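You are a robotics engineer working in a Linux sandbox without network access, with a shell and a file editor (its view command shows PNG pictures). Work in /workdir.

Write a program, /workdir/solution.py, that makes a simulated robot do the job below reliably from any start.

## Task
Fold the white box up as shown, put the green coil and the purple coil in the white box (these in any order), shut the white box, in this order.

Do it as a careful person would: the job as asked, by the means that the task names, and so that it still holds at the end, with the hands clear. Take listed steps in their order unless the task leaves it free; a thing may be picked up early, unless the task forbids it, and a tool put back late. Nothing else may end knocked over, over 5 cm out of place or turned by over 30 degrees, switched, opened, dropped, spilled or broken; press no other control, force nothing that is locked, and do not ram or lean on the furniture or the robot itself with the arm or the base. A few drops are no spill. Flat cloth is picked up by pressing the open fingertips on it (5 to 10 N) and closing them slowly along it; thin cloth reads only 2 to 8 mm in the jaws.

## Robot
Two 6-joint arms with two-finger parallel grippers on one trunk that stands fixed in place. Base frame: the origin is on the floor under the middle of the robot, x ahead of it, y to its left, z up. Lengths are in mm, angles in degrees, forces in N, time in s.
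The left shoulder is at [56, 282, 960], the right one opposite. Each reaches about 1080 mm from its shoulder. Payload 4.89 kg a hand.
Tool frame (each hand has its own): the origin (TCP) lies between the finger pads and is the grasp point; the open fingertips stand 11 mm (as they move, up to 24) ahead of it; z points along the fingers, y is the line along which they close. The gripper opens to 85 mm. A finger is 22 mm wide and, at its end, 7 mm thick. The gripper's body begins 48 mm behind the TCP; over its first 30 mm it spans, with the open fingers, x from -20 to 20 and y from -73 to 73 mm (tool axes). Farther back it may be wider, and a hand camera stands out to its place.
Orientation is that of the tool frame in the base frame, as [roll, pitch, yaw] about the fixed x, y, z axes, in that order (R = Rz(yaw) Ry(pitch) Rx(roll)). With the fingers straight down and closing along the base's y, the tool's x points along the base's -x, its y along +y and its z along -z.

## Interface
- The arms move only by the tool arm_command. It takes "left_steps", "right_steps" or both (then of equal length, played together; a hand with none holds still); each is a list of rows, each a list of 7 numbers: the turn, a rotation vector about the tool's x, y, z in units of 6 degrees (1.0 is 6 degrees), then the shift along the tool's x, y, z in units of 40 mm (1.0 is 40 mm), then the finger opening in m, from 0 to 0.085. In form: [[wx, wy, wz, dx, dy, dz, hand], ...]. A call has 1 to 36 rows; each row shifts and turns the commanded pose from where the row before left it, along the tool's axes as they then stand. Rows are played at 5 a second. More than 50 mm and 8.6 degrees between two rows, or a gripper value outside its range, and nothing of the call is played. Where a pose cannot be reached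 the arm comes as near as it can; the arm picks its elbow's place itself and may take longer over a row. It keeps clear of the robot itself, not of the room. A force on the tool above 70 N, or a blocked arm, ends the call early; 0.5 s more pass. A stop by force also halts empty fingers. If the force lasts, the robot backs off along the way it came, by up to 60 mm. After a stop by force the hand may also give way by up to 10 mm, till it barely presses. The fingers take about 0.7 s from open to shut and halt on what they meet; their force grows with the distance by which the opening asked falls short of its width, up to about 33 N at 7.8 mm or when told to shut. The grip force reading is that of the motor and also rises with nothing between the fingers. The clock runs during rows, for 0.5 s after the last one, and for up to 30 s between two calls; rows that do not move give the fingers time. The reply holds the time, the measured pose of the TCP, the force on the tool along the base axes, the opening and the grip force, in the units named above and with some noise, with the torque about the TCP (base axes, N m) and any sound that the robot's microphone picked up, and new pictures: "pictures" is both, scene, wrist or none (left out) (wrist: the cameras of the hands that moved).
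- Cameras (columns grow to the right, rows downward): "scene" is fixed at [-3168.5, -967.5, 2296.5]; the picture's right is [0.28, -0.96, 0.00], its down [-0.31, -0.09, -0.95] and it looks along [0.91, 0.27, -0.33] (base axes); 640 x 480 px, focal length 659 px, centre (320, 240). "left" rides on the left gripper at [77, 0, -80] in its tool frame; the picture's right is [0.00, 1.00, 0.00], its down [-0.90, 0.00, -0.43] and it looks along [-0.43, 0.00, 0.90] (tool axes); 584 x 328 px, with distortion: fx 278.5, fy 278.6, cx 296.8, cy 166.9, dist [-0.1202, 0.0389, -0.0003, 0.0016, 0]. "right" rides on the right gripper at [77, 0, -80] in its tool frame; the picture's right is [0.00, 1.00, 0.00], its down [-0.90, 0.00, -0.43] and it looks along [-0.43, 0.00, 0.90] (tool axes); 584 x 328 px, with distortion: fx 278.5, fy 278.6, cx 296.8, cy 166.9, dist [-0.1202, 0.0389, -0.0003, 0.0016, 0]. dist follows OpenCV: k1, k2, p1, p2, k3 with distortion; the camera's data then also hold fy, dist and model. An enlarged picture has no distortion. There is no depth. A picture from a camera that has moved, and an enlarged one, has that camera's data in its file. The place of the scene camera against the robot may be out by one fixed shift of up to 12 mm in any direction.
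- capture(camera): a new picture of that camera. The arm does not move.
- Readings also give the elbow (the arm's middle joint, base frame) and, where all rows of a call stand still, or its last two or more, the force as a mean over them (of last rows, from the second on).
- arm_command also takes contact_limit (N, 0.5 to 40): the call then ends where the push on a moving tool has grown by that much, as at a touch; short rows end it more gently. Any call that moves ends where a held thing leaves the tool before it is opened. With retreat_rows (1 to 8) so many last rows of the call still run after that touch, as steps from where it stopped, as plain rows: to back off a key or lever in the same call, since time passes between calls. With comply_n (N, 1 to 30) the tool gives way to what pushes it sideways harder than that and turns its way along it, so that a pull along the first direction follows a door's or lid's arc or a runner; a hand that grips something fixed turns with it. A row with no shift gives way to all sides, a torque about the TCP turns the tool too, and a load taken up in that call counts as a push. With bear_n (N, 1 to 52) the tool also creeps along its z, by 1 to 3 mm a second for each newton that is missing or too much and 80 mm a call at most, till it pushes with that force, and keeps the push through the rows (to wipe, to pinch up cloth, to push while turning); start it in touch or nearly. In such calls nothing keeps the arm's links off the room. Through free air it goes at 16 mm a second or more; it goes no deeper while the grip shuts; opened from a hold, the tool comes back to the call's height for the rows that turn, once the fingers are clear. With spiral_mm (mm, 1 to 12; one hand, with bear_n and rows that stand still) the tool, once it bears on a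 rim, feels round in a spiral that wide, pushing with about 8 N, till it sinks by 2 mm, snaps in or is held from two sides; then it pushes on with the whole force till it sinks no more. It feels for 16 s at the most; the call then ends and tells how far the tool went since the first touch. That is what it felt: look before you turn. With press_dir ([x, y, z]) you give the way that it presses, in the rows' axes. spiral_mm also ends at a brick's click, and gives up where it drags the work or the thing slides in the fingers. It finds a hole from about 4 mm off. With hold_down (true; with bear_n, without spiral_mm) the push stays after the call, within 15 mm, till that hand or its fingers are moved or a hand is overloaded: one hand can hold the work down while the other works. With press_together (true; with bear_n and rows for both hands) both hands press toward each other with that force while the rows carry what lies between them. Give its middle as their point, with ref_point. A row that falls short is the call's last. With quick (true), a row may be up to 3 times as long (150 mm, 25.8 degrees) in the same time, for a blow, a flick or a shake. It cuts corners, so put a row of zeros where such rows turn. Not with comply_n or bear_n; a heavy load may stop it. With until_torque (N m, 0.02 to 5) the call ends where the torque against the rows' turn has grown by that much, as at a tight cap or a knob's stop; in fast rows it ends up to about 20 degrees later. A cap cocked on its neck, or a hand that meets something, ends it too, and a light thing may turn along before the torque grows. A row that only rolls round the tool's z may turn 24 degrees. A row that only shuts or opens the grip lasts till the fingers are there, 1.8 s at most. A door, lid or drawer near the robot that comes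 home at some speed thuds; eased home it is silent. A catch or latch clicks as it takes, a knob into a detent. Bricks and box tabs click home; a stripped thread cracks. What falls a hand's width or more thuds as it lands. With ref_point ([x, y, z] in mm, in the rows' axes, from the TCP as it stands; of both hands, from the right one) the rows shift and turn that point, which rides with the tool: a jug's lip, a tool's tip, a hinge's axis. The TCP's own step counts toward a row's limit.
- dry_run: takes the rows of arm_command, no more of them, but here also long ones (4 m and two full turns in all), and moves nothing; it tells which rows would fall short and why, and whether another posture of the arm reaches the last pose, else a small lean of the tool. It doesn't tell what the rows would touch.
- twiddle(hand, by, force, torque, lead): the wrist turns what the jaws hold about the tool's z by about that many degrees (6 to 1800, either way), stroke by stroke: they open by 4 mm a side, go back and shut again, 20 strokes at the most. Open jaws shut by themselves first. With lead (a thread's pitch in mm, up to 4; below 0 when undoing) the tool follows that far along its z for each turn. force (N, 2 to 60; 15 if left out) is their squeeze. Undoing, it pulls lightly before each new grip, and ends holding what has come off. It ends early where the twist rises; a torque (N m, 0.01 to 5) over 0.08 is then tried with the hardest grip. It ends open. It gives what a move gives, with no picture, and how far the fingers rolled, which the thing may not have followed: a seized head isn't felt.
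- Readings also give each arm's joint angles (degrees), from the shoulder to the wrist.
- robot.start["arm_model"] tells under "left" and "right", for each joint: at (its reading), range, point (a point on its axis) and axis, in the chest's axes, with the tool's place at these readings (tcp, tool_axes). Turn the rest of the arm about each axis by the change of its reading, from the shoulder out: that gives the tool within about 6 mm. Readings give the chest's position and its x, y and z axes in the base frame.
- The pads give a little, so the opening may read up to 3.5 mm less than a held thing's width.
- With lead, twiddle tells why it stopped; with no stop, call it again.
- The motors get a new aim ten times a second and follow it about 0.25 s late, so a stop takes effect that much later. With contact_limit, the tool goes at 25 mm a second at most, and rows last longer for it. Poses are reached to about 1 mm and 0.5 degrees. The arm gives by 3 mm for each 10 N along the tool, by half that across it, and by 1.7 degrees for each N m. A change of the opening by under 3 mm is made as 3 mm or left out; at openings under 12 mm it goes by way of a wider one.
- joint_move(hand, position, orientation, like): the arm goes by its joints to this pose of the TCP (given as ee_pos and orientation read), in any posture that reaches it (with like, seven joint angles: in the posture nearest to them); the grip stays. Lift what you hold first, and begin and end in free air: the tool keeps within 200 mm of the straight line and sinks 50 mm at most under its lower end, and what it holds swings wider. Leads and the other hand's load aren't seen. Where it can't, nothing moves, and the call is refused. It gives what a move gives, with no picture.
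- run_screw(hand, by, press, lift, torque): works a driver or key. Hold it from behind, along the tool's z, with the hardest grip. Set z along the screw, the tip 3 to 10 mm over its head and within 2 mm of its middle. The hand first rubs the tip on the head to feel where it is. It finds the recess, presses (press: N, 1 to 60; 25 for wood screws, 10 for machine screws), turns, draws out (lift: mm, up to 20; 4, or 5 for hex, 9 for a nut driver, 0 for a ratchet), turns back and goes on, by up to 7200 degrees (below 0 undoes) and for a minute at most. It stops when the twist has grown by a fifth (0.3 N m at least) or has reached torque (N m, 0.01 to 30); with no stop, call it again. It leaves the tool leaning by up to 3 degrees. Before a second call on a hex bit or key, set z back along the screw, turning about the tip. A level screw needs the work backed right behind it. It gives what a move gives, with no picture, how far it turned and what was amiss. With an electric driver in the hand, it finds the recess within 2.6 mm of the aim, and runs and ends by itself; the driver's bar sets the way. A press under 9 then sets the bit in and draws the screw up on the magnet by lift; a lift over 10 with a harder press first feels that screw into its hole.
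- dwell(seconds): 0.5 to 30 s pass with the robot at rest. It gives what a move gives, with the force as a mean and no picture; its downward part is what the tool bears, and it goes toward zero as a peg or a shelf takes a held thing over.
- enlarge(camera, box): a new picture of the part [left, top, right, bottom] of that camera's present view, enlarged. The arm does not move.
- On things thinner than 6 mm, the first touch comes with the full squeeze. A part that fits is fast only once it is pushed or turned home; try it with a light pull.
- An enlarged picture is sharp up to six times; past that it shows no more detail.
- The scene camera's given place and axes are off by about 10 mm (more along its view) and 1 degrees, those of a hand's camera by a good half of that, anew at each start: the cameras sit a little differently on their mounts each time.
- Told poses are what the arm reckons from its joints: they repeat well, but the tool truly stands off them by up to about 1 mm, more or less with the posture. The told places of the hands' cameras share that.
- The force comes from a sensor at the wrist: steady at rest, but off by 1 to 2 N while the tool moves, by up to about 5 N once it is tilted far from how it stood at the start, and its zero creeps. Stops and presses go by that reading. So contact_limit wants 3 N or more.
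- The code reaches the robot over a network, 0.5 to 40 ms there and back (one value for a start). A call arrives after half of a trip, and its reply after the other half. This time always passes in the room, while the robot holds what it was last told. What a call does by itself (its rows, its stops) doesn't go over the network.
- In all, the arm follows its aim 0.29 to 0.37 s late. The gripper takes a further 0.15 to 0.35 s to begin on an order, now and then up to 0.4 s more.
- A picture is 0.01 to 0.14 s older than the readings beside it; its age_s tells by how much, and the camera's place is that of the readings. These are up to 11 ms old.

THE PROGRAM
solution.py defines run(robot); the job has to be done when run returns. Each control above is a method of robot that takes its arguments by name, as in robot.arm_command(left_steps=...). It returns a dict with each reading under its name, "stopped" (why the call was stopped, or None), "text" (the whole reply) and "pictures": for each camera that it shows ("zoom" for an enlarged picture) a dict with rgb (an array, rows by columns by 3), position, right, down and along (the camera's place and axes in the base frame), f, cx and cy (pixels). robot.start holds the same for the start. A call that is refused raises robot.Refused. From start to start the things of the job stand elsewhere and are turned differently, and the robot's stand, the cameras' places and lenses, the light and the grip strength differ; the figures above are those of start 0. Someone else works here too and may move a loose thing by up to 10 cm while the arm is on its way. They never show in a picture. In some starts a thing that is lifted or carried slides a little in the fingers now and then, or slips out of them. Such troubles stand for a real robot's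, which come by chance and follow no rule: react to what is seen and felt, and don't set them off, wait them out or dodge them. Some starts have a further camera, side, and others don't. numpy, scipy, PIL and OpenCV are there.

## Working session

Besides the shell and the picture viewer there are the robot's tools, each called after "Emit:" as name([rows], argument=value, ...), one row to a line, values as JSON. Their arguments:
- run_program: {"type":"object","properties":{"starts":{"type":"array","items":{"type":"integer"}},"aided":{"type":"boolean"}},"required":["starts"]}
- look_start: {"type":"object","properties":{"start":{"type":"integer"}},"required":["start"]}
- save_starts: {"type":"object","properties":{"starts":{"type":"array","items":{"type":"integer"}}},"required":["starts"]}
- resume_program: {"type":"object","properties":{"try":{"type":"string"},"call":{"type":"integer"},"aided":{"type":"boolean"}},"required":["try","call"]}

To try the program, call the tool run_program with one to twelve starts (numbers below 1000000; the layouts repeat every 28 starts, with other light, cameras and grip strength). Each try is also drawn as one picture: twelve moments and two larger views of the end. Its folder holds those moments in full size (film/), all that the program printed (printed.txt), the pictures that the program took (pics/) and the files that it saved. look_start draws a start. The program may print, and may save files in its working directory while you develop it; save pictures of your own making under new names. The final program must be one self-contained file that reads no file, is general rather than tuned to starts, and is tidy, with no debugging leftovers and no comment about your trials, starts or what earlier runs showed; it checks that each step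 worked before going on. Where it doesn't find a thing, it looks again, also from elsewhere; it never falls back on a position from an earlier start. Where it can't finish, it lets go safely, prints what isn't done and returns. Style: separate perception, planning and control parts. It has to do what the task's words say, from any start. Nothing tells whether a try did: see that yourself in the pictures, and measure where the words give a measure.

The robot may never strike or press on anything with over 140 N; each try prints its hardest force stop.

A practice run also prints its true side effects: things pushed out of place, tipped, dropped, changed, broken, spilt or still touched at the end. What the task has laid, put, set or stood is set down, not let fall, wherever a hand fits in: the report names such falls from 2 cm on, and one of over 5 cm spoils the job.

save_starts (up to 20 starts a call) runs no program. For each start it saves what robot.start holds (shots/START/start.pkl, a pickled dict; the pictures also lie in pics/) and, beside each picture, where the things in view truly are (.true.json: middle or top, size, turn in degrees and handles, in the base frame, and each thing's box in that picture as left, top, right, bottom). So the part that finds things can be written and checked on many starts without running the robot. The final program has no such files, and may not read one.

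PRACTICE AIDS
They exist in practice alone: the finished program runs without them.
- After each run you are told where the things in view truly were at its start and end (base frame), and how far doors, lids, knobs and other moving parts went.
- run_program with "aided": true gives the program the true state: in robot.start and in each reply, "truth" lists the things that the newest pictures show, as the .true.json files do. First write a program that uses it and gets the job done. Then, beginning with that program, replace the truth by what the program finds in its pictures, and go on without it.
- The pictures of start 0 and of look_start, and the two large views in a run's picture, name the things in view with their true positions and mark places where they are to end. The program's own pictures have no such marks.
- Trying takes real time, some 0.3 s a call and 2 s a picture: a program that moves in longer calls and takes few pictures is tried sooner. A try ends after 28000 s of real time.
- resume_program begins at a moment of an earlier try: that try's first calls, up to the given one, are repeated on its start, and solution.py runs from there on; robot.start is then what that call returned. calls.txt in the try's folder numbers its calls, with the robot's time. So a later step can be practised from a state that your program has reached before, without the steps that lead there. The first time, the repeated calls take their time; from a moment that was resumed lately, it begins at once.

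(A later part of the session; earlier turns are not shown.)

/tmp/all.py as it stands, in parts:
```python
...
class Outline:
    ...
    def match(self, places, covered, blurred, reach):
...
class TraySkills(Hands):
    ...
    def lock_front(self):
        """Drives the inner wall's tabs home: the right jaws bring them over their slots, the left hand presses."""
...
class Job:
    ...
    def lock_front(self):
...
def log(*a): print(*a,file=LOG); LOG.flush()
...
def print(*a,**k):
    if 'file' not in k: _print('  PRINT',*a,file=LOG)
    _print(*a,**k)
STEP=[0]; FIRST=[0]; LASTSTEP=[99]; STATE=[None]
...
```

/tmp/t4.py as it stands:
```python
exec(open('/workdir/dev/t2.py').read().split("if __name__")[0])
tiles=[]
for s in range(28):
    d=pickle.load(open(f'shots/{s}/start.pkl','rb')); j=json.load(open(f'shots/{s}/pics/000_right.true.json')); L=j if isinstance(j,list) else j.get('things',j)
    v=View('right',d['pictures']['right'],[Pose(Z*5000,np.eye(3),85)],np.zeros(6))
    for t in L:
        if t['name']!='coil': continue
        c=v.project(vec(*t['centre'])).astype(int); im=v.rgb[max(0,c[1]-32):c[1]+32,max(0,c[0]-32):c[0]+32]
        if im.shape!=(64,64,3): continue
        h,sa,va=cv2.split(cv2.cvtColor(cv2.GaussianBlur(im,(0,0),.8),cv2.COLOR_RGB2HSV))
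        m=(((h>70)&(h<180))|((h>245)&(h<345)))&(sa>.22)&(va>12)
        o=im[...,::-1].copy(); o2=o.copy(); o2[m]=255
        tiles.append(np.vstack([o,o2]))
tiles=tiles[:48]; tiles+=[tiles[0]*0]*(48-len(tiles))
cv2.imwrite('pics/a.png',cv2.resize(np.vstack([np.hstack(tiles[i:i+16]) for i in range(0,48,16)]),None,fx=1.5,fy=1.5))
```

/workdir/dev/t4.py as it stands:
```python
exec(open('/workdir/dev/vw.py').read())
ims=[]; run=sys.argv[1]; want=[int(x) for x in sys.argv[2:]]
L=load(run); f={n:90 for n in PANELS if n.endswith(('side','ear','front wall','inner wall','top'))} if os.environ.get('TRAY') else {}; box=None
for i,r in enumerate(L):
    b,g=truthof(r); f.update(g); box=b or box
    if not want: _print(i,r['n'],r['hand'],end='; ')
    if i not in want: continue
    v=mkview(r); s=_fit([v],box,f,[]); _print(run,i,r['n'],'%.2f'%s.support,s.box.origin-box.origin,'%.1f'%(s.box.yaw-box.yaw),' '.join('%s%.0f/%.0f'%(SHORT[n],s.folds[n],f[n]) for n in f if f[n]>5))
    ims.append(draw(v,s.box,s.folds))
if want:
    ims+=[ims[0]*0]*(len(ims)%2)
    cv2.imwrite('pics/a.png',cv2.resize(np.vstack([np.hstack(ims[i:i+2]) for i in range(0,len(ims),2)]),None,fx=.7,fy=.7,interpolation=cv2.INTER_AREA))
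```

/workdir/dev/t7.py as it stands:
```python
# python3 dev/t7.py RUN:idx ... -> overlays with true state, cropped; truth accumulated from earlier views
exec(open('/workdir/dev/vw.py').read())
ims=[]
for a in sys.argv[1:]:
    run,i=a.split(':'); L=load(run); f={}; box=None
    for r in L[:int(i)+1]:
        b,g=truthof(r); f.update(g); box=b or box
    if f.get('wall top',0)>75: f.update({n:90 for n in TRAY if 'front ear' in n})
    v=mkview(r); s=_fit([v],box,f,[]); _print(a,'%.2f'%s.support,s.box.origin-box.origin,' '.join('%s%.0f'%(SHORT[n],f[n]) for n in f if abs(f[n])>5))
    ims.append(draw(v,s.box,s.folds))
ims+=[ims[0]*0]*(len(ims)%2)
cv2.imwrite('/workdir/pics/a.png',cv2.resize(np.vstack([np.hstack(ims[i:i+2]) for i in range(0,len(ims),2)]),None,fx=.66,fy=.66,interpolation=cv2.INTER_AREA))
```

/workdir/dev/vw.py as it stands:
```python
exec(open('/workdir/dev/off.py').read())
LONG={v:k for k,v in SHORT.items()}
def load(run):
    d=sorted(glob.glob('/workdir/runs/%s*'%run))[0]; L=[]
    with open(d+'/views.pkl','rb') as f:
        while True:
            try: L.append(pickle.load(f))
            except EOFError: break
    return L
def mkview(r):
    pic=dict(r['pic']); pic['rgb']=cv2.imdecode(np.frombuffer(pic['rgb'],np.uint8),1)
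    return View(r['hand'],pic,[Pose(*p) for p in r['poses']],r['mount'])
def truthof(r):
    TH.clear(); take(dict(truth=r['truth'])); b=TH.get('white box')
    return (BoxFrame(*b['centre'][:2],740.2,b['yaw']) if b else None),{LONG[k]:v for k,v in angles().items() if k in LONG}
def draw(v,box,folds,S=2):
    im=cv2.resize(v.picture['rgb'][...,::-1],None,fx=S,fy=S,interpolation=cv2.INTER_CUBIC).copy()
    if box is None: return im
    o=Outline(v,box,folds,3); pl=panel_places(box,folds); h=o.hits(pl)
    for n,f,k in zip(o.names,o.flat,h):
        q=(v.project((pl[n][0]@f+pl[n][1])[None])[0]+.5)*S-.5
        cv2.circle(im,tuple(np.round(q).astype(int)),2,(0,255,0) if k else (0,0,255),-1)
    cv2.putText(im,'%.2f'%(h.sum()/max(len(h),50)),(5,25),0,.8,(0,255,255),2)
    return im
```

```bash
cd /workdir && cat > dev/sum.sh <<'E'
#!/bin/bash
# dev/sum.sh RUN : digest of the logs
for d in /workdir/runs/$1*; do echo "-- $(basename $d) $(grep -c '^== STEP' $d/log.txt) steps, $(grep -c '!!' $d/log.txt) warn, $(grep -c poor $d/log.txt) poor; maxF $(python3 - $d/log.txt <<'P'
import re,sys,numpy as np
m={}
for l in open(sys.argv[1]):
    g=re.match(r'(\w+):\d+ #.* F\[([^\]]*)\]',l)
    if g: m[g[1]]=max(m.get(g[1],0),np.linalg.norm(eval(g[2])))
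print(' '.join('%s%.0f'%kv for kv in m.items() if kv[1]>{'bear_on_top':66,'hold_down':40,'drag':30,'push_edge':22,'hold_back_ears':24}.get(kv[0],16)))
P
)"; grep "PRINT" $d/log.txt | cut -c1-150; python3 - $d/log.txt <<'P'
import re,sys
for l in open(sys.argv[1]):
    if 'SEE' in l:
        b=[x for x in re.findall(r' ([a-zA-Z]+)(-?\d+)/(-?\d+)',l) if abs(int(x[1])-int(x[2]))>(20 if x[0][-1]=='e' or x[0] in('iw','wt') else 7)]
        e=re.search(r'err \[([^\]]*)\] (\S+)',l)
        if b or (e and (max(map(abs,eval(e[1])))>3 or 1.5<abs(float(e[2]))<300)): print(l.rstrip()[:150])
P
done
E
chmod +x dev/sum.sh; dev/sum.sh 057 | grep -v "^  SEE"; grep -h '!!' runs/057_start{0,1,9,11,12}/log.txt | awk '{print $2,$3,$4,$5,$6,$7,$8}' | sort | uniq -c | sort -rn | head
```

```text
-- 057_start0 14 steps, 2 warn, 2 poor; maxF lift_edge19 fold16
  PRINT The box is folded, holds both coils and is shut.
-- 057_start1 14 steps, 5 warn, 12 poor; maxF lift_edge19 fold17
  PRINT Trying again: the coil slipped out of the jaws.
  PRINT The box is folded, holds both coils and is shut.
-- 057_start11 14 steps, 2 warn, 13 poor; maxF lift_edge19 fold16
  PRINT Trying again: the left hand was stopped: stopped in row 5 (right hand): the force on the tool passed its limit at 70 N (the readings are from 
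  PRINT The box is folded, holds both coils and is shut.
-- 057_start12 14 steps, 5 warn, 0 poor; maxF lift_edge21 fold17
  PRINT The box is folded, holds both coils and is shut.
-- 057_start25 8 steps, 62 warn, 4 poor; maxF fold17 roll_front62 lock_front58
  PRINT Trying again: the left hand was stopped: stopped in row 1 (left hand): the force on the tool changed by as much as was asked; the commanded po
  PRINT Trying again: the tabs did not click home.
  PRINT Trying again: the tabs did not click home.
  PRINT Stopped: the right hand was stopped: stopped in row 3 (right hand): the force on the tool changed by as much as was asked; the commanded pose 
-- 057_start9 14 steps, 4 warn, 0 poor; maxF lift_edge19 fold16
  PRINT The box is folded, holds both coils and is shut.
      1 gap 280 miss 37 wall 0 park:735
      1 gap 20 miss 0 wall 304 bear_on_top:975
      1 gap 19 miss 0 wall 303 bear_on_top:975
      1 gap 17 miss 0 wall 390 fold_ear:893
      1 gap 17 miss 0 wall 389 fold_ear:893
      1 gap 17 miss 0 wall 387 fold_ear:895
      1 gap 17 miss 0 wall 387 fold_ear:893
      1 gap 17 miss 0 wall 385 fold_ear:895
      1 gap 17 miss 0 wall 384 fold_ear:895
      1 gap 17 miss 0 wall 306 bear_on_top:975
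```

Emit:
run_program(starts=[25,4,6,8,14,20,24], aided=true)

```text
start 25: the program ran to its end; ended at 1106 s after 449 calls; force stops 0; side effects: none; picture: runs/058_start25/film.png
truly, at the start (base frame, mm): white box middle [831.0, 209.0, 741.0], turned 42.0 degrees; coil middle [707.0, 47.0, 752.0], turned -51.0 degrees; white box inside top [830.0, 210.0, 743.0], turned 42.0 degrees; coil middle [817.0, -114.0, 752.0], turned 118.0 degrees; white box left lid wing middle [628.0, 299.0, 741.0], turned to 0.0 degrees (shut 90.0, open 0.0); white box left back ear middle [687.0, 217.0, 741.0], turned to 0.0 degrees (shut 90.0, open 0.0); white box lid middle [698.0, 358.0, 741.0], turned to -0.0 degrees (shut 90.0, open 0.0); white box lid flap middle [637.0, 427.0, 741.0], turned to 0.0 degrees (shut 90.0, open 0.0); white box back wall middle [763.0, 285.0, 741.0], turned to -0.0 degrees (shut 90.0, open 0.0); white box left side middle [755.0, 141.0, 741.0], turned to -0.0 degrees (shut 90.0, open 0.0); white box right lid wing middle [765.0, 421.0, 741.0], turned to 0.0 degrees (shut 90.0, open 0.0); white box right back ear middle [839.0, 353.0, 741.0], turned to 0.0 degrees (shut 90.0, open 0.0); white box right side middle [907.0, 277.0, 741.0], turned to -0.0 degrees (shut 90.0, open 0.0); white box left front ear middle [823.0, 64.0, 741.0], turned to -0.0 degrees (shut 90.0, open 0.0)
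truly, at the end (base frame, mm): white box middle [731.0, 100.0, 741.0], turned -4.0 degrees; coil middle [765.0, 100.0, 755.0], turned -55.0 degrees; coil middle [701.0, 104.0, 755.0], turned 112.0 degrees; carton middle [690.0, -550.0, 744.0], turned -88.0 degrees; white box back wall middle [737.0, 178.0, 767.0], turned to 87.7 degrees (shut 90.0, open 0.0); white box left lid wing middle [662.0, 109.0, 773.0], turned to 97.0 degrees (shut 90.0, open 0.0); white box left side middle [655.0, 106.0, 767.0], turned to 90.8 degrees (shut 90.0, open 0.0); white box right back ear middle [784.0, 169.0, 767.0], turned to 91.9 degrees (shut 90.0, open 0.0); white box lid middle [732.0, 107.0, 792.0], turned to 92.3 degrees (shut 90.0, open 0.0)
truly, parts that move: white box left lid wing turns from 90 (shut) to 0 (open) degrees: 0 at the start, -1 to 163.2 on the way, 97 at the end; white box left back ear turns from 90 (shut) to 0 (open) degrees: 0 at the start, -30.2 to 161.2 on the way, 92 at the end; white box lid turns from 90 (shut) to 0 (open) degrees: -0 at the start, -1 to 92.3 on the way, 92.3 at the end; white box lid flap turns from 90 (shut) to 0 (open) degrees: 0 at the start, 0 to 120.3 on the way, 87.4 at the end; white box back wall turns from 90 (shut) to 0 (open) degrees: -0 at the start, -0.1 to 90.7 on the way, 87.7 at the end; white box left side turns from 90 (shut) to 0 (open) degrees: -0 at the start, -0.4 to 147.3 on the way, 90.8 at the end; white box right lid wing turns from 90 (shut) to 0 (open) degrees: 0 at the start, 0 to 163.6 on the way, 97 at the end; white box right back ear turns from 90 (shut) to 0 (open) degrees: 0 at the start, -26.3 to 161.8 on the way, 91.9 at the end
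The box is folded, holds both coils and is shut.

start 4: the program ran to its end; ended at 1060 s after 441 calls; force stops 0; side effects: none; picture: runs/058_start4/film.png
truly, at the start (base frame, mm): white box middle [803.0, 148.0, 741.0], turned 27.0 degrees; coil middle [741.0, -87.0, 752.0], turned 32.0 degrees; white box inside top [802.0, 149.0, 743.0], turned 27.0 degrees; coil middle [945.0, -108.0, 752.0], turned 49.0 degrees; white box lid flap middle [669.0, 407.0, 741.0], turned to 0.0 degrees (shut 90.0, open 0.0); white box lid middle [712.0, 325.0, 741.0], turned to 0.0 degrees (shut 90.0, open 0.0); white box left lid wing middle [629.0, 285.0, 741.0], turned to 0.0 degrees (shut 90.0, open 0.0); white box right lid wing middle [791.0, 369.0, 741.0], turned to 0.0 degrees (shut 90.0, open 0.0); white box back wall middle [756.0, 238.0, 741.0], turned to -0.0 degrees (shut 90.0, open 0.0); white box left back ear middle [666.0, 191.0, 741.0], turned to 0.0 degrees (shut 90.0, open 0.0); white box right back ear middle [847.0, 285.0, 741.0], turned to 0.0 degrees (shut 90.0, open 0.0); white box left front ear middle [760.0, 10.0, 741.0], turned to -0.0 degrees (shut 90.0, open 0.0); white box left side middle [712.0, 101.0, 741.0], turned to -0.0 degrees (shut 90.0, open 0.0); white box right side middle [894.0, 195.0, 741.0], turned to -0.0 degrees (shut 90.0, open 0.0); white box inner wall middle [877.0, 6.0, 741.0], turned to 0.0 degrees (shut 90.0, open 0.0); white box wall top middle [863.0, 31.0, 741.0], turned to -0.0 degrees (shut 90.0, open 0.0)
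truly, at the end (base frame, mm): white box middle [684.0, 98.0, 741.0], turned -2.0 degrees; coil middle [717.0, 99.0, 755.0], turned 30.0 degrees; white box inside top [684.0, 100.0, 743.0], turned -2.0 degrees; coil middle [653.0, 101.0, 755.0], turned 46.0 degrees; white box left back ear middle [639.0, 173.0, 767.0], turned to 91.6 degrees (shut 90.0, open 0.0); white box back wall middle [687.0, 176.0, 767.0], turned to 87.6 degrees (shut 90.0, open 0.0); carton middle [640.0, -600.0, 744.0], turned -88.0 degrees; white box right back ear middle [734.0, 169.0, 767.0], turned to 91.5 degrees (shut 90.0, open 0.0); white box left lid wing middle [614.0, 105.0, 774.0], turned to 96.9 degrees (shut 90.0, open 0.0); white box left side middle [607.0, 101.0, 767.0], turned to 90.4 degrees (shut 90.0, open 0.0); white box lid middle [684.0, 105.0, 793.0], turned to 91.9 degrees (shut 90.0, open 0.0)
truly, parts that move: white box lid flap turns from 90 (shut) to 0 (open) degrees: 0 at the start, 0 to 121.2 on the way, 87.8 at the end; white box lid turns from 90 (shut) to 0 (open) degrees: 0 at the start, -0.1 to 91.9 on the way, 91.9 at the end; white box left lid wing turns from 90 (shut) to 0 (open) degrees: 0 at the start, -0.6 to 162.9 on the way, 96.9 at the end; white box right lid wing turns from 90 (shut) to 0 (open) degrees: 0 at the start, 0 to 165.3 on the way, 97.6 at the end; white box back wall turns from 90 (shut) to 0 (open) degrees: -0 at the start, -0.2 to 90.6 on the way, 87.6 at the end; white box left back ear turns from 90 (shut) to 0 (open) degrees: 0 at the start, -30.5 to 162.8 on the way, 91.6 at the end; white box right back ear turns from 90 (shut) to 0 (open) degrees: 0 at the start, -27.9 to 158.1 on the way, 91.5 at the end; white box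 left front ear turns from 90 (shut) to 0 (open) degrees: -0 at the start, -30.5 to 161.9 on the way, 89.6 at the end
The box is folded, holds both coils and is shut.

start 6: the program ran to its end; ended at 1026 s after 413 calls; force stops 0; side effects: none; picture: runs/058_start6/film.png
truly, at the start (base frame, mm): white box middle [815.0, 204.0, 741.0], turned 9.0 degrees; coil middle [1010.0, -76.0, 752.0], turned 175.0 degrees; white box inside top [815.0, 206.0, 743.0], turned 9.0 degrees; coil middle [904.0, -69.0, 752.0], turned 162.0 degrees; white box left lid wing middle [694.0, 390.0, 741.0], turned to 0.0 degrees (shut 90.0, open 0.0); white box left back ear middle [699.0, 289.0, 741.0], turned to 0.0 degrees (shut 90.0, open 0.0); white box left side middle [714.0, 188.0, 741.0], turned to -0.0 degrees (shut 90.0, open 0.0); white box lid middle [785.0, 401.0, 741.0], turned to 0.0 degrees (shut 90.0, open 0.0); white box back wall middle [800.0, 305.0, 741.0], turned to -0.0 degrees (shut 90.0, open 0.0); white box lid flap middle [770.0, 492.0, 741.0], turned to 0.0 degrees (shut 90.0, open 0.0); white box left front ear middle [730.0, 87.0, 741.0], turned to -0.0 degrees (shut 90.0, open 0.0); white box right lid wing middle [874.0, 418.0, 741.0], turned to 0.0 degrees (shut 90.0, open 0.0); carton middle [640.0, -600.0, 744.0], turned -88.0 degrees; white box right back ear middle [900.0, 320.0, 741.0], turned to 0.0 degrees (shut 90.0, open 0.0)
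truly, at the end (base frame, mm): white box middle [684.0, 106.0, 741.0], turned -3.0 degrees; coil middle [654.0, 110.0, 755.0], turned 159.0 degrees; white box back wall middle [688.0, 184.0, 767.0], turned to 87.6 degrees (shut 90.0, open 0.0); carton middle [640.0, -600.0, 744.0], turned -88.0 degrees; white box left lid wing middle [614.0, 113.0, 775.0], turned to 96.6 degrees (shut 90.0, open 0.0); white box left side middle [608.0, 110.0, 767.0], turned to 90.4 degrees (shut 90.0, open 0.0); white box lid middle [684.0, 113.0, 794.0], turned to 91.0 degrees (shut 90.0, open 0.0)
truly, parts that move: white box left lid wing turns from 90 (shut) to 0 (open) degrees: 0 at the start, -0.1 to 162.5 on the way, 96.6 at the end; white box left back ear turns from 90 (shut) to 0 (open) degrees: 0 at the start, -35.3 to 162.5 on the way, 91.8 at the end; white box left side turns from 90 (shut) to 0 (open) degrees: -0 at the start, -0.2 to 148.5 on the way, 90.4 at the end; white box lid turns from 90 (shut) to 0 (open) degrees: 0 at the start, 0 to 91 on the way, 91 at the end; white box back wall turns from 90 (shut) to 0 (open) degrees: -0 at the start, -0.7 to 90.7 on the way, 87.6 at the end; white box lid flap turns from 90 (shut) to 0 (open) degrees: 0 at the start, 0 to 121.5 on the way, 88.5 at the end; white box left front ear turns from 90 (shut) to 0 (open) degrees: -0 at the start, -35.4 to 162.4 on the way, 89.6 at the end; white box right lid wing turns from 90 (shut) to 0 (open) degrees: 0 at the start, 0 to 161.9 on the way, 96.3 at the end
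The box is folded, holds both coils and is shut.

start 8: the program ran to its end; ended at 1024 s after 420 calls; force stops 0; side effects: none; picture: runs/058_start8/film.png
truly, at the start (base frame, mm): white box middle [793.0, 111.0, 741.0], turned 9.0 degrees; coil middle [853.0, -156.0, 752.0], turned -41.0 degrees; white box inside top [793.0, 112.0, 743.0], turned 9.0 degrees; coil middle [1040.0, -104.0, 752.0], turned -73.0 degrees; white box left lid wing middle [672.0, 297.0, 741.0], turned to 0.0 degrees (shut 90.0, open 0.0); white box left back ear middle [677.0, 196.0, 741.0], turned to 0.0 degrees (shut 90.0, open 0.0); white box lid middle [763.0, 308.0, 741.0], turned to 0.0 degrees (shut 90.0, open 0.0); white box left side middle [692.0, 95.0, 741.0], turned to -0.0 degrees (shut 90.0, open 0.0); white box lid flap middle [748.0, 399.0, 741.0], turned to 0.0 degrees (shut 90.0, open 0.0); white box back wall middle [778.0, 212.0, 741.0], turned to -0.0 degrees (shut 90.0, open 0.0); white box left front ear middle [708.0, -6.0, 741.0], turned to -0.0 degrees (shut 90.0, open 0.0)
truly, at the end (base frame, mm): white box middle [732.0, 103.0, 741.0], turned -2.0 degrees; coil middle [701.0, 106.0, 755.0], turned -43.0 degrees; white box inside top [732.0, 105.0, 743.0], turned -2.0 degrees; coil middle [764.0, 105.0, 755.0], turned -115.0 degrees; white box left back ear middle [687.0, 178.0, 767.0], turned to 92.0 degrees (shut 90.0, open 0.0); white box back wall middle [735.0, 181.0, 767.0], turned to 87.5 degrees (shut 90.0, open 0.0); white box left lid wing middle [663.0, 109.0, 777.0], turned to 98.1 degrees (shut 90.0, open 0.0); white box left side middle [656.0, 107.0, 767.0], turned to 90.9 degrees (shut 90.0, open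 0.0); white box right back ear middle [782.0, 174.0, 767.0], turned to 92.0 degrees (shut 90.0, open 0.0); white box lid middle [732.0, 111.0, 796.0], turned to 89.9 degrees (shut 90.0, open 0.0); carton middle [690.0, -650.0, 744.0], turned -88.0 degrees
truly, parts that move: white box left lid wing turns from 90 (shut) to 0 (open) degrees: 0 at the start, -1 to 164.9 on the way, 98.1 at the end; white box left back ear turns from 90 (shut) to 0 (open) degrees: 0 at the start, -30 to 161.5 on the way, 92 at the end; white box lid turns from 90 (shut) to 0 (open) degrees: 0 at the start, -0.1 to 89.9 on the way, 89.9 at the end; white box left side turns from 90 (shut) to 0 (open) degrees: -0 at the start, -0.4 to 147.3 on the way, 90.9 at the end; white box lid flap turns from 90 (shut) to 0 (open) degrees: 0 at the start, 0 to 121.5 on the way, 89.4 at the end; white box back wall turns from 90 (shut) to 0 (open) degrees: -0 at the start, -0.1 to 90.7 on the way, 87.5 at the end; white box left front ear turns from 90 (shut) to 0 (open) degrees: -0 at the start, -30.1 to 163.5 on the way, 89.6 at the end; white box right back ear turns from 90 (shut) to 0 (open) degrees: 0 at the start, -26.7 to 160.7 on the way, 92 at the end
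The box is folded, holds both coils and is shut.

start 14: the program ran to its end; ended at 1064 s after 433 calls; force stops 0; side effects: none; picture: runs/058_start14/film.png
truly, at the start (base frame, mm): white box middle [821.0, 162.0, 741.0], turned 26.0 degrees; coil middle [782.0, -102.0, 752.0], turned -156.0 degrees; white box inside top [821.0, 164.0, 743.0], turned 26.0 degrees; coil middle [906.0, -122.0, 752.0], turned 156.0 degrees; white box left lid wing middle [650.0, 304.0, 741.0], turned to 0.0 degrees (shut 90.0, open 0.0); white box left back ear middle [685.0, 209.0, 741.0], turned to 0.0 degrees (shut 90.0, open 0.0); white box lid middle [734.0, 341.0, 741.0], turned to -0.0 degrees (shut 90.0, open 0.0); white box back wall middle [777.0, 254.0, 741.0], turned to -0.0 degrees (shut 90.0, open 0.0); white box lid flap middle [694.0, 424.0, 741.0], turned to -0.0 degrees (shut 90.0, open 0.0); white box right lid wing middle [815.0, 384.0, 741.0], turned to 0.0 degrees (shut 90.0, open 0.0); white box left side middle [730.0, 117.0, 741.0], turned to -0.0 degrees (shut 90.0, open 0.0); white box right back ear middle [868.0, 298.0, 741.0], turned to 0.0 degrees (shut 90.0, open 0.0); white box right side middle [913.0, 207.0, 741.0], turned to -0.0 degrees (shut 90.0, open 0.0); white box left front ear middle [775.0, 25.0, 741.0], turned to -0.0 degrees (shut 90.0, open 0.0); white box front wall middle [866.0, 70.0, 741.0], turned to -0.0 degrees (shut 90.0, open 0.0); white box wall top middle [879.0, 44.0, 741.0], turned to -0.0 degrees (shut 90.0, open 0.0)
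truly, at the end (base frame, mm): white box back wall middle [735.0, 178.0, 767.0], turned to 87.6 degrees (shut 90.0, open 0.0); white box left lid wing middle [664.0, 105.0, 773.0], turned to 95.6 degrees (shut 90.0, open 0.0); white box left side middle [658.0, 101.0, 767.0], turned to 91.0 degrees (shut 90.0, open 0.0); white box lid middle [734.0, 107.0, 793.0], turned to 92.3 degrees (shut 90.0, open 0.0); carton middle [690.0, -650.0, 744.0], turned -88.0 degrees
truly, parts that move: white box left lid wing turns from 90 (shut) to 0 (open) degrees: 0 at the start, -0.1 to 161.2 on the way, 95.6 at the end; white box left back ear turns from 90 (shut) to 0 (open) degrees: 0 at the start, -27.9 to 162.3 on the way, 91.5 at the end; white box lid turns from 90 (shut) to 0 (open) degrees: -0 at the start, -0.2 to 92.3 on the way, 92.3 at the end; white box back wall turns from 90 (shut) to 0 (open) degrees: -0 at the start, -0.2 to 90.7 on the way, 87.6 at the end; white box lid flap turns from 90 (shut) to 0 (open) degrees: -0 at the start, -0 to 120.3 on the way, 87.4 at the end; white box right lid wing turns from 90 (shut) to 0 (open) degrees: 0 at the start, 0 to 164 on the way, 97.2 at the end; white box left side turns from 90 (shut) to 0 (open) degrees: -0 at the start, -0.3 to 146.7 on the way, 91 at the end; white box right back ear turns from 90 (shut) to 0 (open) degrees: 0 at the start, -27.9 to 161.2 on the way, 91.2 at the end
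The box is folded, holds both coils and is shut.

start 20: the program ran to its end; ended at 1028 s after 421 calls; force stops 0; side effects: none; picture: runs/058_start20/film.png
truly, at the start (base frame, mm): white box middle [849.0, 181.0, 741.0], turned -15.0 degrees; coil middle [1034.0, -155.0, 752.0], turned -68.0 degrees; white box inside top [849.0, 182.0, 743.0], turned -15.0 degrees; coil middle [742.0, -194.0, 752.0], turned 15.0 degrees; white box left back ear middle [776.0, 305.0, 741.0], turned to 0.0 degrees (shut 90.0, open 0.0); white box left side middle [750.0, 207.0, 741.0], turned to -0.0 degrees (shut 90.0, open 0.0); white box left lid wing middle [811.0, 400.0, 741.0], turned to 0.0 degrees (shut 90.0, open 0.0); white box left front ear middle [724.0, 107.0, 741.0], turned to -0.0 degrees (shut 90.0, open 0.0); white box back wall middle [875.0, 280.0, 741.0], turned to -0.0 degrees (shut 90.0, open 0.0); white box lid middle [899.0, 374.0, 741.0], turned to 0.0 degrees (shut 90.0, open 0.0); white box inner wall middle [808.0, 26.0, 741.0], turned to 0.0 degrees (shut 90.0, open 0.0); white box front wall middle [823.0, 82.0, 741.0], turned to -0.0 degrees (shut 90.0, open 0.0); white box wall top middle [816.0, 54.0, 741.0], turned to -0.0 degrees (shut 90.0, open 0.0); white box lid flap middle [922.0, 463.0, 741.0], turned to 0.0 degrees (shut 90.0, open 0.0); white box right back ear middle [973.0, 253.0, 741.0], turned to 0.0 degrees (shut 90.0, open 0.0); white box right lid wing middle [988.0, 354.0, 741.0], turned to 0.0 degrees (shut 90.0, open 0.0)
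truly, at the end (base frame, mm): white box back wall middle [739.0, 182.0, 767.0], turned to 87.6 degrees (shut 90.0, open 0.0); white box left lid wing middle [667.0, 111.0, 772.0], turned to 97.8 degrees (shut 90.0, open 0.0); white box left side middle [659.0, 107.0, 767.0], turned to 89.4 degrees (shut 90.0, open 0.0); white box lid middle [736.0, 111.0, 791.0], turned to 93.2 degrees (shut 90.0, open 0.0); carton middle [690.0, -650.0, 744.0], turned -88.0 degrees
truly, parts that move: white box left back ear turns from 90 (shut) to 0 (open) degrees: 0 at the start, -31.6 to 161.5 on the way, 89.4 at the end; white box left side turns from 90 (shut) to 0 (open) degrees: -0 at the start, -0.3 to 147.6 on the way, 89.4 at the end; white box left lid wing turns from 90 (shut) to 0 (open) degrees: 0 at the start, -0.9 to 164.4 on the way, 97.8 at the end; white box left front ear turns from 90 (shut) to 0 (open) degrees: -0 at the start, -31.7 to 161.7 on the way, 89.6 at the end; white box back wall turns from 90 (shut) to 0 (open) degrees: -0 at the start, -0.1 to 90.7 on the way, 87.6 at the end; white box lid turns from 90 (shut) to 0 (open) degrees: 0 at the start, 0 to 93.2 on the way, 93.2 at the end; white box inner wall turns from 90 (shut) to 0 (open) degrees: 0 at the start, 0 to 115.6 on the way, 93.2 at the end; white box front wall turns from 90 (shut) to 0 (open) degrees: -0 at the start, -0 to 92.6 on the way, 89.5 at the end
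The box is folded, holds both coils and is shut.

start 24: the program ran to its end; ended at 1070 s after 453 calls; force stops 0; side effects: none; picture: runs/058_start24/film.png
truly, at the start (base frame, mm): white box middle [731.0, 244.0, 741.0], turned 34.0 degrees; coil middle [949.0, -1.0, 752.0], turned -100.0 degrees; white box inside top [730.0, 246.0, 743.0], turned 34.0 degrees; coil middle [841.0, 31.0, 752.0], turned -66.0 degrees; white box right back ear middle [757.0, 386.0, 741.0], turned to 0.0 degrees (shut 90.0, open 0.0); white box back wall middle [673.0, 329.0, 741.0], turned to -0.0 degrees (shut 90.0, open 0.0); white box right lid wing middle [692.0, 463.0, 741.0], turned to 0.0 degrees (shut 90.0, open 0.0); white box lid middle [618.0, 409.0, 741.0], turned to -0.0 degrees (shut 90.0, open 0.0); white box right side middle [815.0, 302.0, 741.0], turned to -0.0 degrees (shut 90.0, open 0.0); white box left back ear middle [589.0, 270.0, 741.0], turned to 0.0 degrees (shut 90.0, open 0.0); white box left lid wing middle [541.0, 359.0, 741.0], turned to 0.0 degrees (shut 90.0, open 0.0); white box lid flap middle [566.0, 485.0, 741.0], turned to 0.0 degrees (shut 90.0, open 0.0); white box left side middle [647.0, 186.0, 741.0], turned to -0.0 degrees (shut 90.0, open 0.0); white box right front ear middle [873.0, 217.0, 741.0], turned to -0.0 degrees (shut 90.0, open 0.0); white box front wall middle [789.0, 160.0, 741.0], turned to -0.0 degrees (shut 90.0, open 0.0); white box wall top middle [805.0, 136.0, 741.0], turned to -0.0 degrees (shut 90.0, open 0.0)
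truly, at the end (base frame, mm): carton middle [640.0, -550.0, 744.0], turned -88.0 degrees; white box back wall middle [689.0, 176.0, 767.0], turned to 87.5 degrees (shut 90.0, open 0.0); white box left lid wing middle [615.0, 107.0, 774.0], turned to 97.4 degrees (shut 90.0, open 0.0); white box left side middle [608.0, 104.0, 767.0], turned to 89.3 degrees (shut 90.0, open 0.0); white box lid middle [685.0, 106.0, 793.0], turned to 92.1 degrees (shut 90.0, open 0.0)
truly, parts that move: white box right back ear turns from 90 (shut) to 0 (open) degrees: 0 at the start, -27.9 to 160 on the way, 89.4 at the end; white box back wall turns from 90 (shut) to 0 (open) degrees: -0 at the start, -0.4 to 90.6 on the way, 87.5 at the end; white box right lid wing turns from 90 (shut) to 0 (open) degrees: 0 at the start, 0 to 163.9 on the way, 97 at the end; white box lid turns from 90 (shut) to 0 (open) degrees: -0 at the start, -0 to 92.5 on the way, 92.1 at the end; white box right side turns from 90 (shut) to 0 (open) degrees: -0 at the start, -0 to 146.3 on the way, 89.3 at the end; white box left back ear turns from 90 (shut) to 0 (open) degrees: 0 at the start, -27.9 to 161.8 on the way, 89.4 at the end; white box left lid wing turns from 90 (shut) to 0 (open) degrees: 0 at the start, -0.3 to 163.9 on the way, 97.4 at the end; white box lid flap turns from 90 (shut) to 0 (open) degrees: 0 at the start, 0 to 121.9 on the way, 87.5 at the end
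The box is folded, holds both coils and is shut.
```

```bash
cd /workdir; rm -rf old/src_v5; cp -r src old/src_v5; dev/sum.sh 058; grep -h '!!' runs/058_start*/log.txt | awk '{print $8,$2,$3,$4,$5,$6,$7}' | sed 's/:[0-9]*//' | sort | awk '{c[$1]++; if(!($1 in m)||$3<m[$1])m[$1]=$3; if($5>x[$1])x[$1]=$5; if($7>w[$1])w[$1]=$7} END{for(k in c)print k,c[k],"mingap",m[k],"miss",x[k],"wall",w[k]}'; grep -h "SEE" runs/058_start*/log.txt | grep -o "sup[0-9.]*" | sort | head -8 | tr '\n' ' '; grep -h "SEE.*bw8" runs/058_start*/log.txt | grep -o "sup.*"; for d in runs/058_start*; do grep -c "^lock_front.*o0.0\|^bear_on_top" $d/log.txt | tr '\n' ' '; done
```

```text
-- 058_start14 15 steps, 54 warn, 12 poor; maxF lift_edge20
  PRINT The box is folded, holds both coils and is shut.
-- 058_start20 15 steps, 4 warn, 0 poor; maxF lift_edge20 fold17
  PRINT The box is folded, holds both coils and is shut.
-- 058_start24 15 steps, 3 warn, 2 poor; maxF lift_edge19
  PRINT The box is folded, holds both coils and is shut.
-- 058_start25 15 steps, 2 warn, 0 poor; maxF lift_edge19 fold17
  PRINT The box is folded, holds both coils and is shut.
-- 058_start4 15 steps, 4 warn, 3 poor; maxF lift_edge19 fold16
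  PRINT The box is folded, holds both coils and is shut.
-- 058_start6 15 steps, 2 warn, 0 poor; maxF lift_edge20 fold17
  PRINT The box is folded, holds both coils and is shut.
-- 058_start8 15 steps, 2 warn, 0 poor; maxF lift_edge19 fold17
  PRINT The box is folded, holds both coils and is shut.
tuck_flap 7 mingap 58 miss 222 wall 316
push_back 4 mingap 198 miss 231 wall 152
raise_lid 8 mingap 71 miss 429 wall 441
park 9 mingap 135 miss 669 wall 704
fold_ear 23 mingap 16 miss 666 wall 696
bear_on_top 5 mingap 16 miss  wall 305
look 9 mingap 129 miss 663 wall 695
bring_lid_over 6 mingap 64 miss 240 wall 455
sup0.51 sup0.74 sup0.74 sup0.75 sup0.75 sup0.77 sup0.78 sup0.78 sup0.95 bw87/88 L96/92
sup0.80 bw87/88 L92/93
sup0.83 bw87/88 L93/92
sup0.81 bw87/88 L89/92
sup0.93 bw87/88 L96/92
sup0.94 bw87/88 L93/91
sup0.93 bw87/88 L92/90
11 22 21 9 22 10 10 
```

```bash
cd /workdir && ls start0/pics runs/058_start8/film | head -40; python3 - <<'E'
from PIL import Image
import glob
f=sorted(glob.glob('runs/058_start8/pics/*left*.png'))
print(f[-3:])
a=Image.open('runs/058_start8/film.png').convert('RGB'); print(a.size)
W=Image.new('RGB',(1280,400+328)); W.paste(a.crop((0,600,1280,1000)),(0,0))
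for i,x in enumerate((f[-3],f[-1])): W.paste(Image.open(x).convert('RGB'),(i*640,400))
W.save('pics/a.png')
E
```

```text
runs/058_start8/film:
00_0s.png
01_43s.png
02_71s.png
03_112s.png
04_167s.png
05_248s.png
06_313s.png
07_440s.png
08_610s.png
09_793s.png
10_882s.png
11_1024s.png

start0/pics:
000_left.json
000_left.png
000_right.json
000_right.png
000_scene.json
000_scene.png
['runs/058_start8/pics/431_left.png', 'runs/058_start8/pics/465_left.png', 'runs/058_start8/pics/472_left.png']
(1280, 1000)
```

View /workdir/pics/a.png

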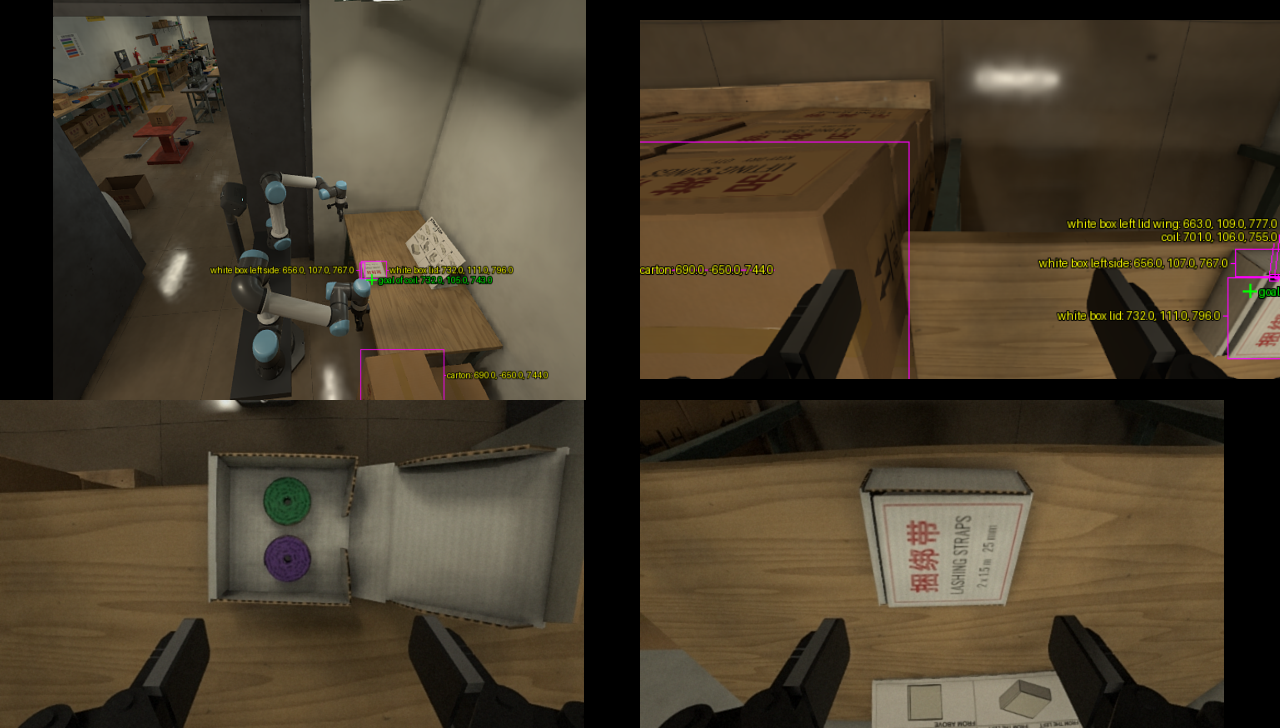

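```bash
cd /workdir && grep -n "poor\|SEE\|== STEP" runs/058_start14/log.txt | sed -n '/STEP 7/,/STEP 12/p' | cut -c1-110 | awk '/poor/{printf "%s ",$NF;next}{print}'; for d in runs/057_start{0,1,9,11,12} runs/058_start*; do echo -n "$(basename $d): "; awk '/== STEP 7/{f=1} /== STEP 8/{f=0} f' $d/log.txt | python3 -c "
import sys,re
o=[]
for l in sys.stdin:
    g=re.match(r'(\w+):\d+ #\d+ t=\d+ (.) p\[([^\]]*)\] e\[[^\]]*\] F\[([^\]]*)\] o([\d.]+)',l)
    if not g: continue
    p,F=eval(g[3]),eval(g[4])
    if g[1]=='lock_front' and g[2]=='R': o.append('g%.1f'%float(g[5]))
    if g[1]=='bear_on_top' and F[2]>3: o.append('%.0f@%.0f'%(F[2],p[2]-816))
    if 'click' in l: o.append('CLICK')
print(' '.join(o))"; done
```

```text
211:== STEP 7 roll and lock the front wall call 220
250:  SEE [705.8,100.8,740.7] y-0.6 err [-0.2,-1.2,-0.3] -0.6 sup0.79 
251:== STEP 8 fold the lid's flap call 261
258:  SEE [708.2,102.0,740.7] y-0.0 err [2.2,0.0,-0.3] -0.0 sup0.82 
271:  SEE [708.7,102.8,740.7] y-0.0 err [1.7,0.8,-0.3] -0.0 sup0.82 lf72/70
272:== STEP 9 fold the far wing call 282
284:  SEE [708.4,103.5,740.7] y0.2 err [0.4,0.5,-0.3] 0.2 sup0.91 rlw99/98
285:== STEP 10 fold the near wing call 295
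0.61 0.61 0.59 0.60 0.60 0.59 0.60 0.62 0.60 0.61 0.60 0.61 316:  SEE [709.3,103.3,740.7] y-0.6 err [0.3,1.3,-0.3] 0.4 sup0.95 llw97/96
317:== STEP 11 raise the lid call 315
327:  SEE [708.2,101.8,740.7] y-0.8 err [-0.8,-0.2,-0.3] 0.2 sup0.79 
381:  SEE [709.9,101.4,740.7] y0.0 err [1.9,-0.6,0.7] 0.0 sup0.80 bw41/41 L-0/-0
382:== STEP 12 put the coils in the box call 356
057_start0: g17.9 g18.5 g9.2 8@4 18@4 29@4 39@4 42@3 g14.4 CLICK
057_start1: g18.8 g18.8 g9.2 9@4 20@3 32@3 40@3 41@3 g14.3 51@2 62@2 g9.2 7@3 17@3 27@1 CLICK g14.3
057_start9: g18.5 g18.5 g9.2 7@4 18@4 27@3 38@3 42@3 g14.5 48@1 CLICK
057_start11: g18.5 g18.9 g9.2 10@4 20@4 31@4 40@4 g14.0 CLICK
057_start12: g17.9 g17.9 g9.2 7@5 17@4 28@4 39@4 41@4 g14.0 50@3 60@3 64@3 g9.2 9@4 19@4 28@4 36@2 CLICK g13.6
058_start14: g18.5 g18.5 g9.2 7@5 18@5 30@4 39@4 41@4 g14.4 46@2 CLICK
058_start20: g18.0 g18.0 g9.2 10@5 20@4 30@4 41@4 g14.5 50@4 62@4 64@4 g9.2 11@4 21@4 30@4 40@4 42@4 g14.0 CLICK
058_start24: g18.9 g18.9 g9.2 11@4 22@4 34@4 39@4 41@4 g14.5 53@3 63@3 g9.2 10@5 21@4 31@4 37@2 CLICK g13.7
058_start25: g18.8 g18.8 g9.2 9@4 19@4 29@4 40@4 g14.0 CLICK
058_start4: g17.9 g17.9 g9.1 8@5 20@4 30@4 40@4 40@4 g14.4 52@4 62@3 64@3 g9.1 8@5 20@4 29@4 37@2 CLICK g13.7
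058_start6: g17.8 g17.8 g9.1 10@4 20@4 32@4 39@4 41@4 g14.0 CLICK
058_start8: g18.5 g18.5 g9.2 8@3 18@3 30@3 39@2 41@2 g14.3 CLICK
```

```bash
cd /workdir && python3 dev/t4.py 058_start14 | tr ';' '\n' | awk '$2>300 && $2<318' | tr '\n' ';'; grep -h -B1 "poor" runs/058_start{24,4}/log.txt | cut -c1-60; grep -A3 poor runs/058_start{24,4}/log.txt | grep SEE | cut -c1-140; I=$(python3 dev/t4.py 058_start14 | tr ';' '\n' | awk '$2>300 && $2<318{printf "058_start14:%s ",$1}' | cut -d' ' -f1,2); python3 dev/t7.py $I
```

```text
 42 310 left; 43 313 left; 44 315 left;look:610 #337 t=784 L p[752.6,400.4,966.5] e[0.6,-1.0,-1.0] 
   poor fit 0.48
   poor fit 0.51
--
look:610 #327 t=772 L p[742.4,401.2,967.9] e[0.6,0.2,-0.1] F
   poor fit 0.51
   poor fit 0.50
   poor fit 0.51
runs/058_start24/log.txt-  SEE [652.7,101.0,739.5] y-3.4 err [-1.3,-0.0,-1.5] -0.4 sup0.95 llw98/98
runs/058_start4/log.txt-  SEE [651.2,100.8,740.0] y-1.3 err [1.2,0.8,-1.0] 0.7 sup0.51 llw99/97
058_start14:42 0.99 [0.6 0.8 0. ] lbe87 llw96 ls91 rbe84 rs91 fw90 lfe90 wt93 rlw98 rfe90 lf70 iw86
058_start14:43 0.94 [0.9 0.5 0. ] lbe87 llw96 ls91 rbe84 rs91 fw90 lfe90 wt93 rlw98 rfe90 lf70 iw86
```

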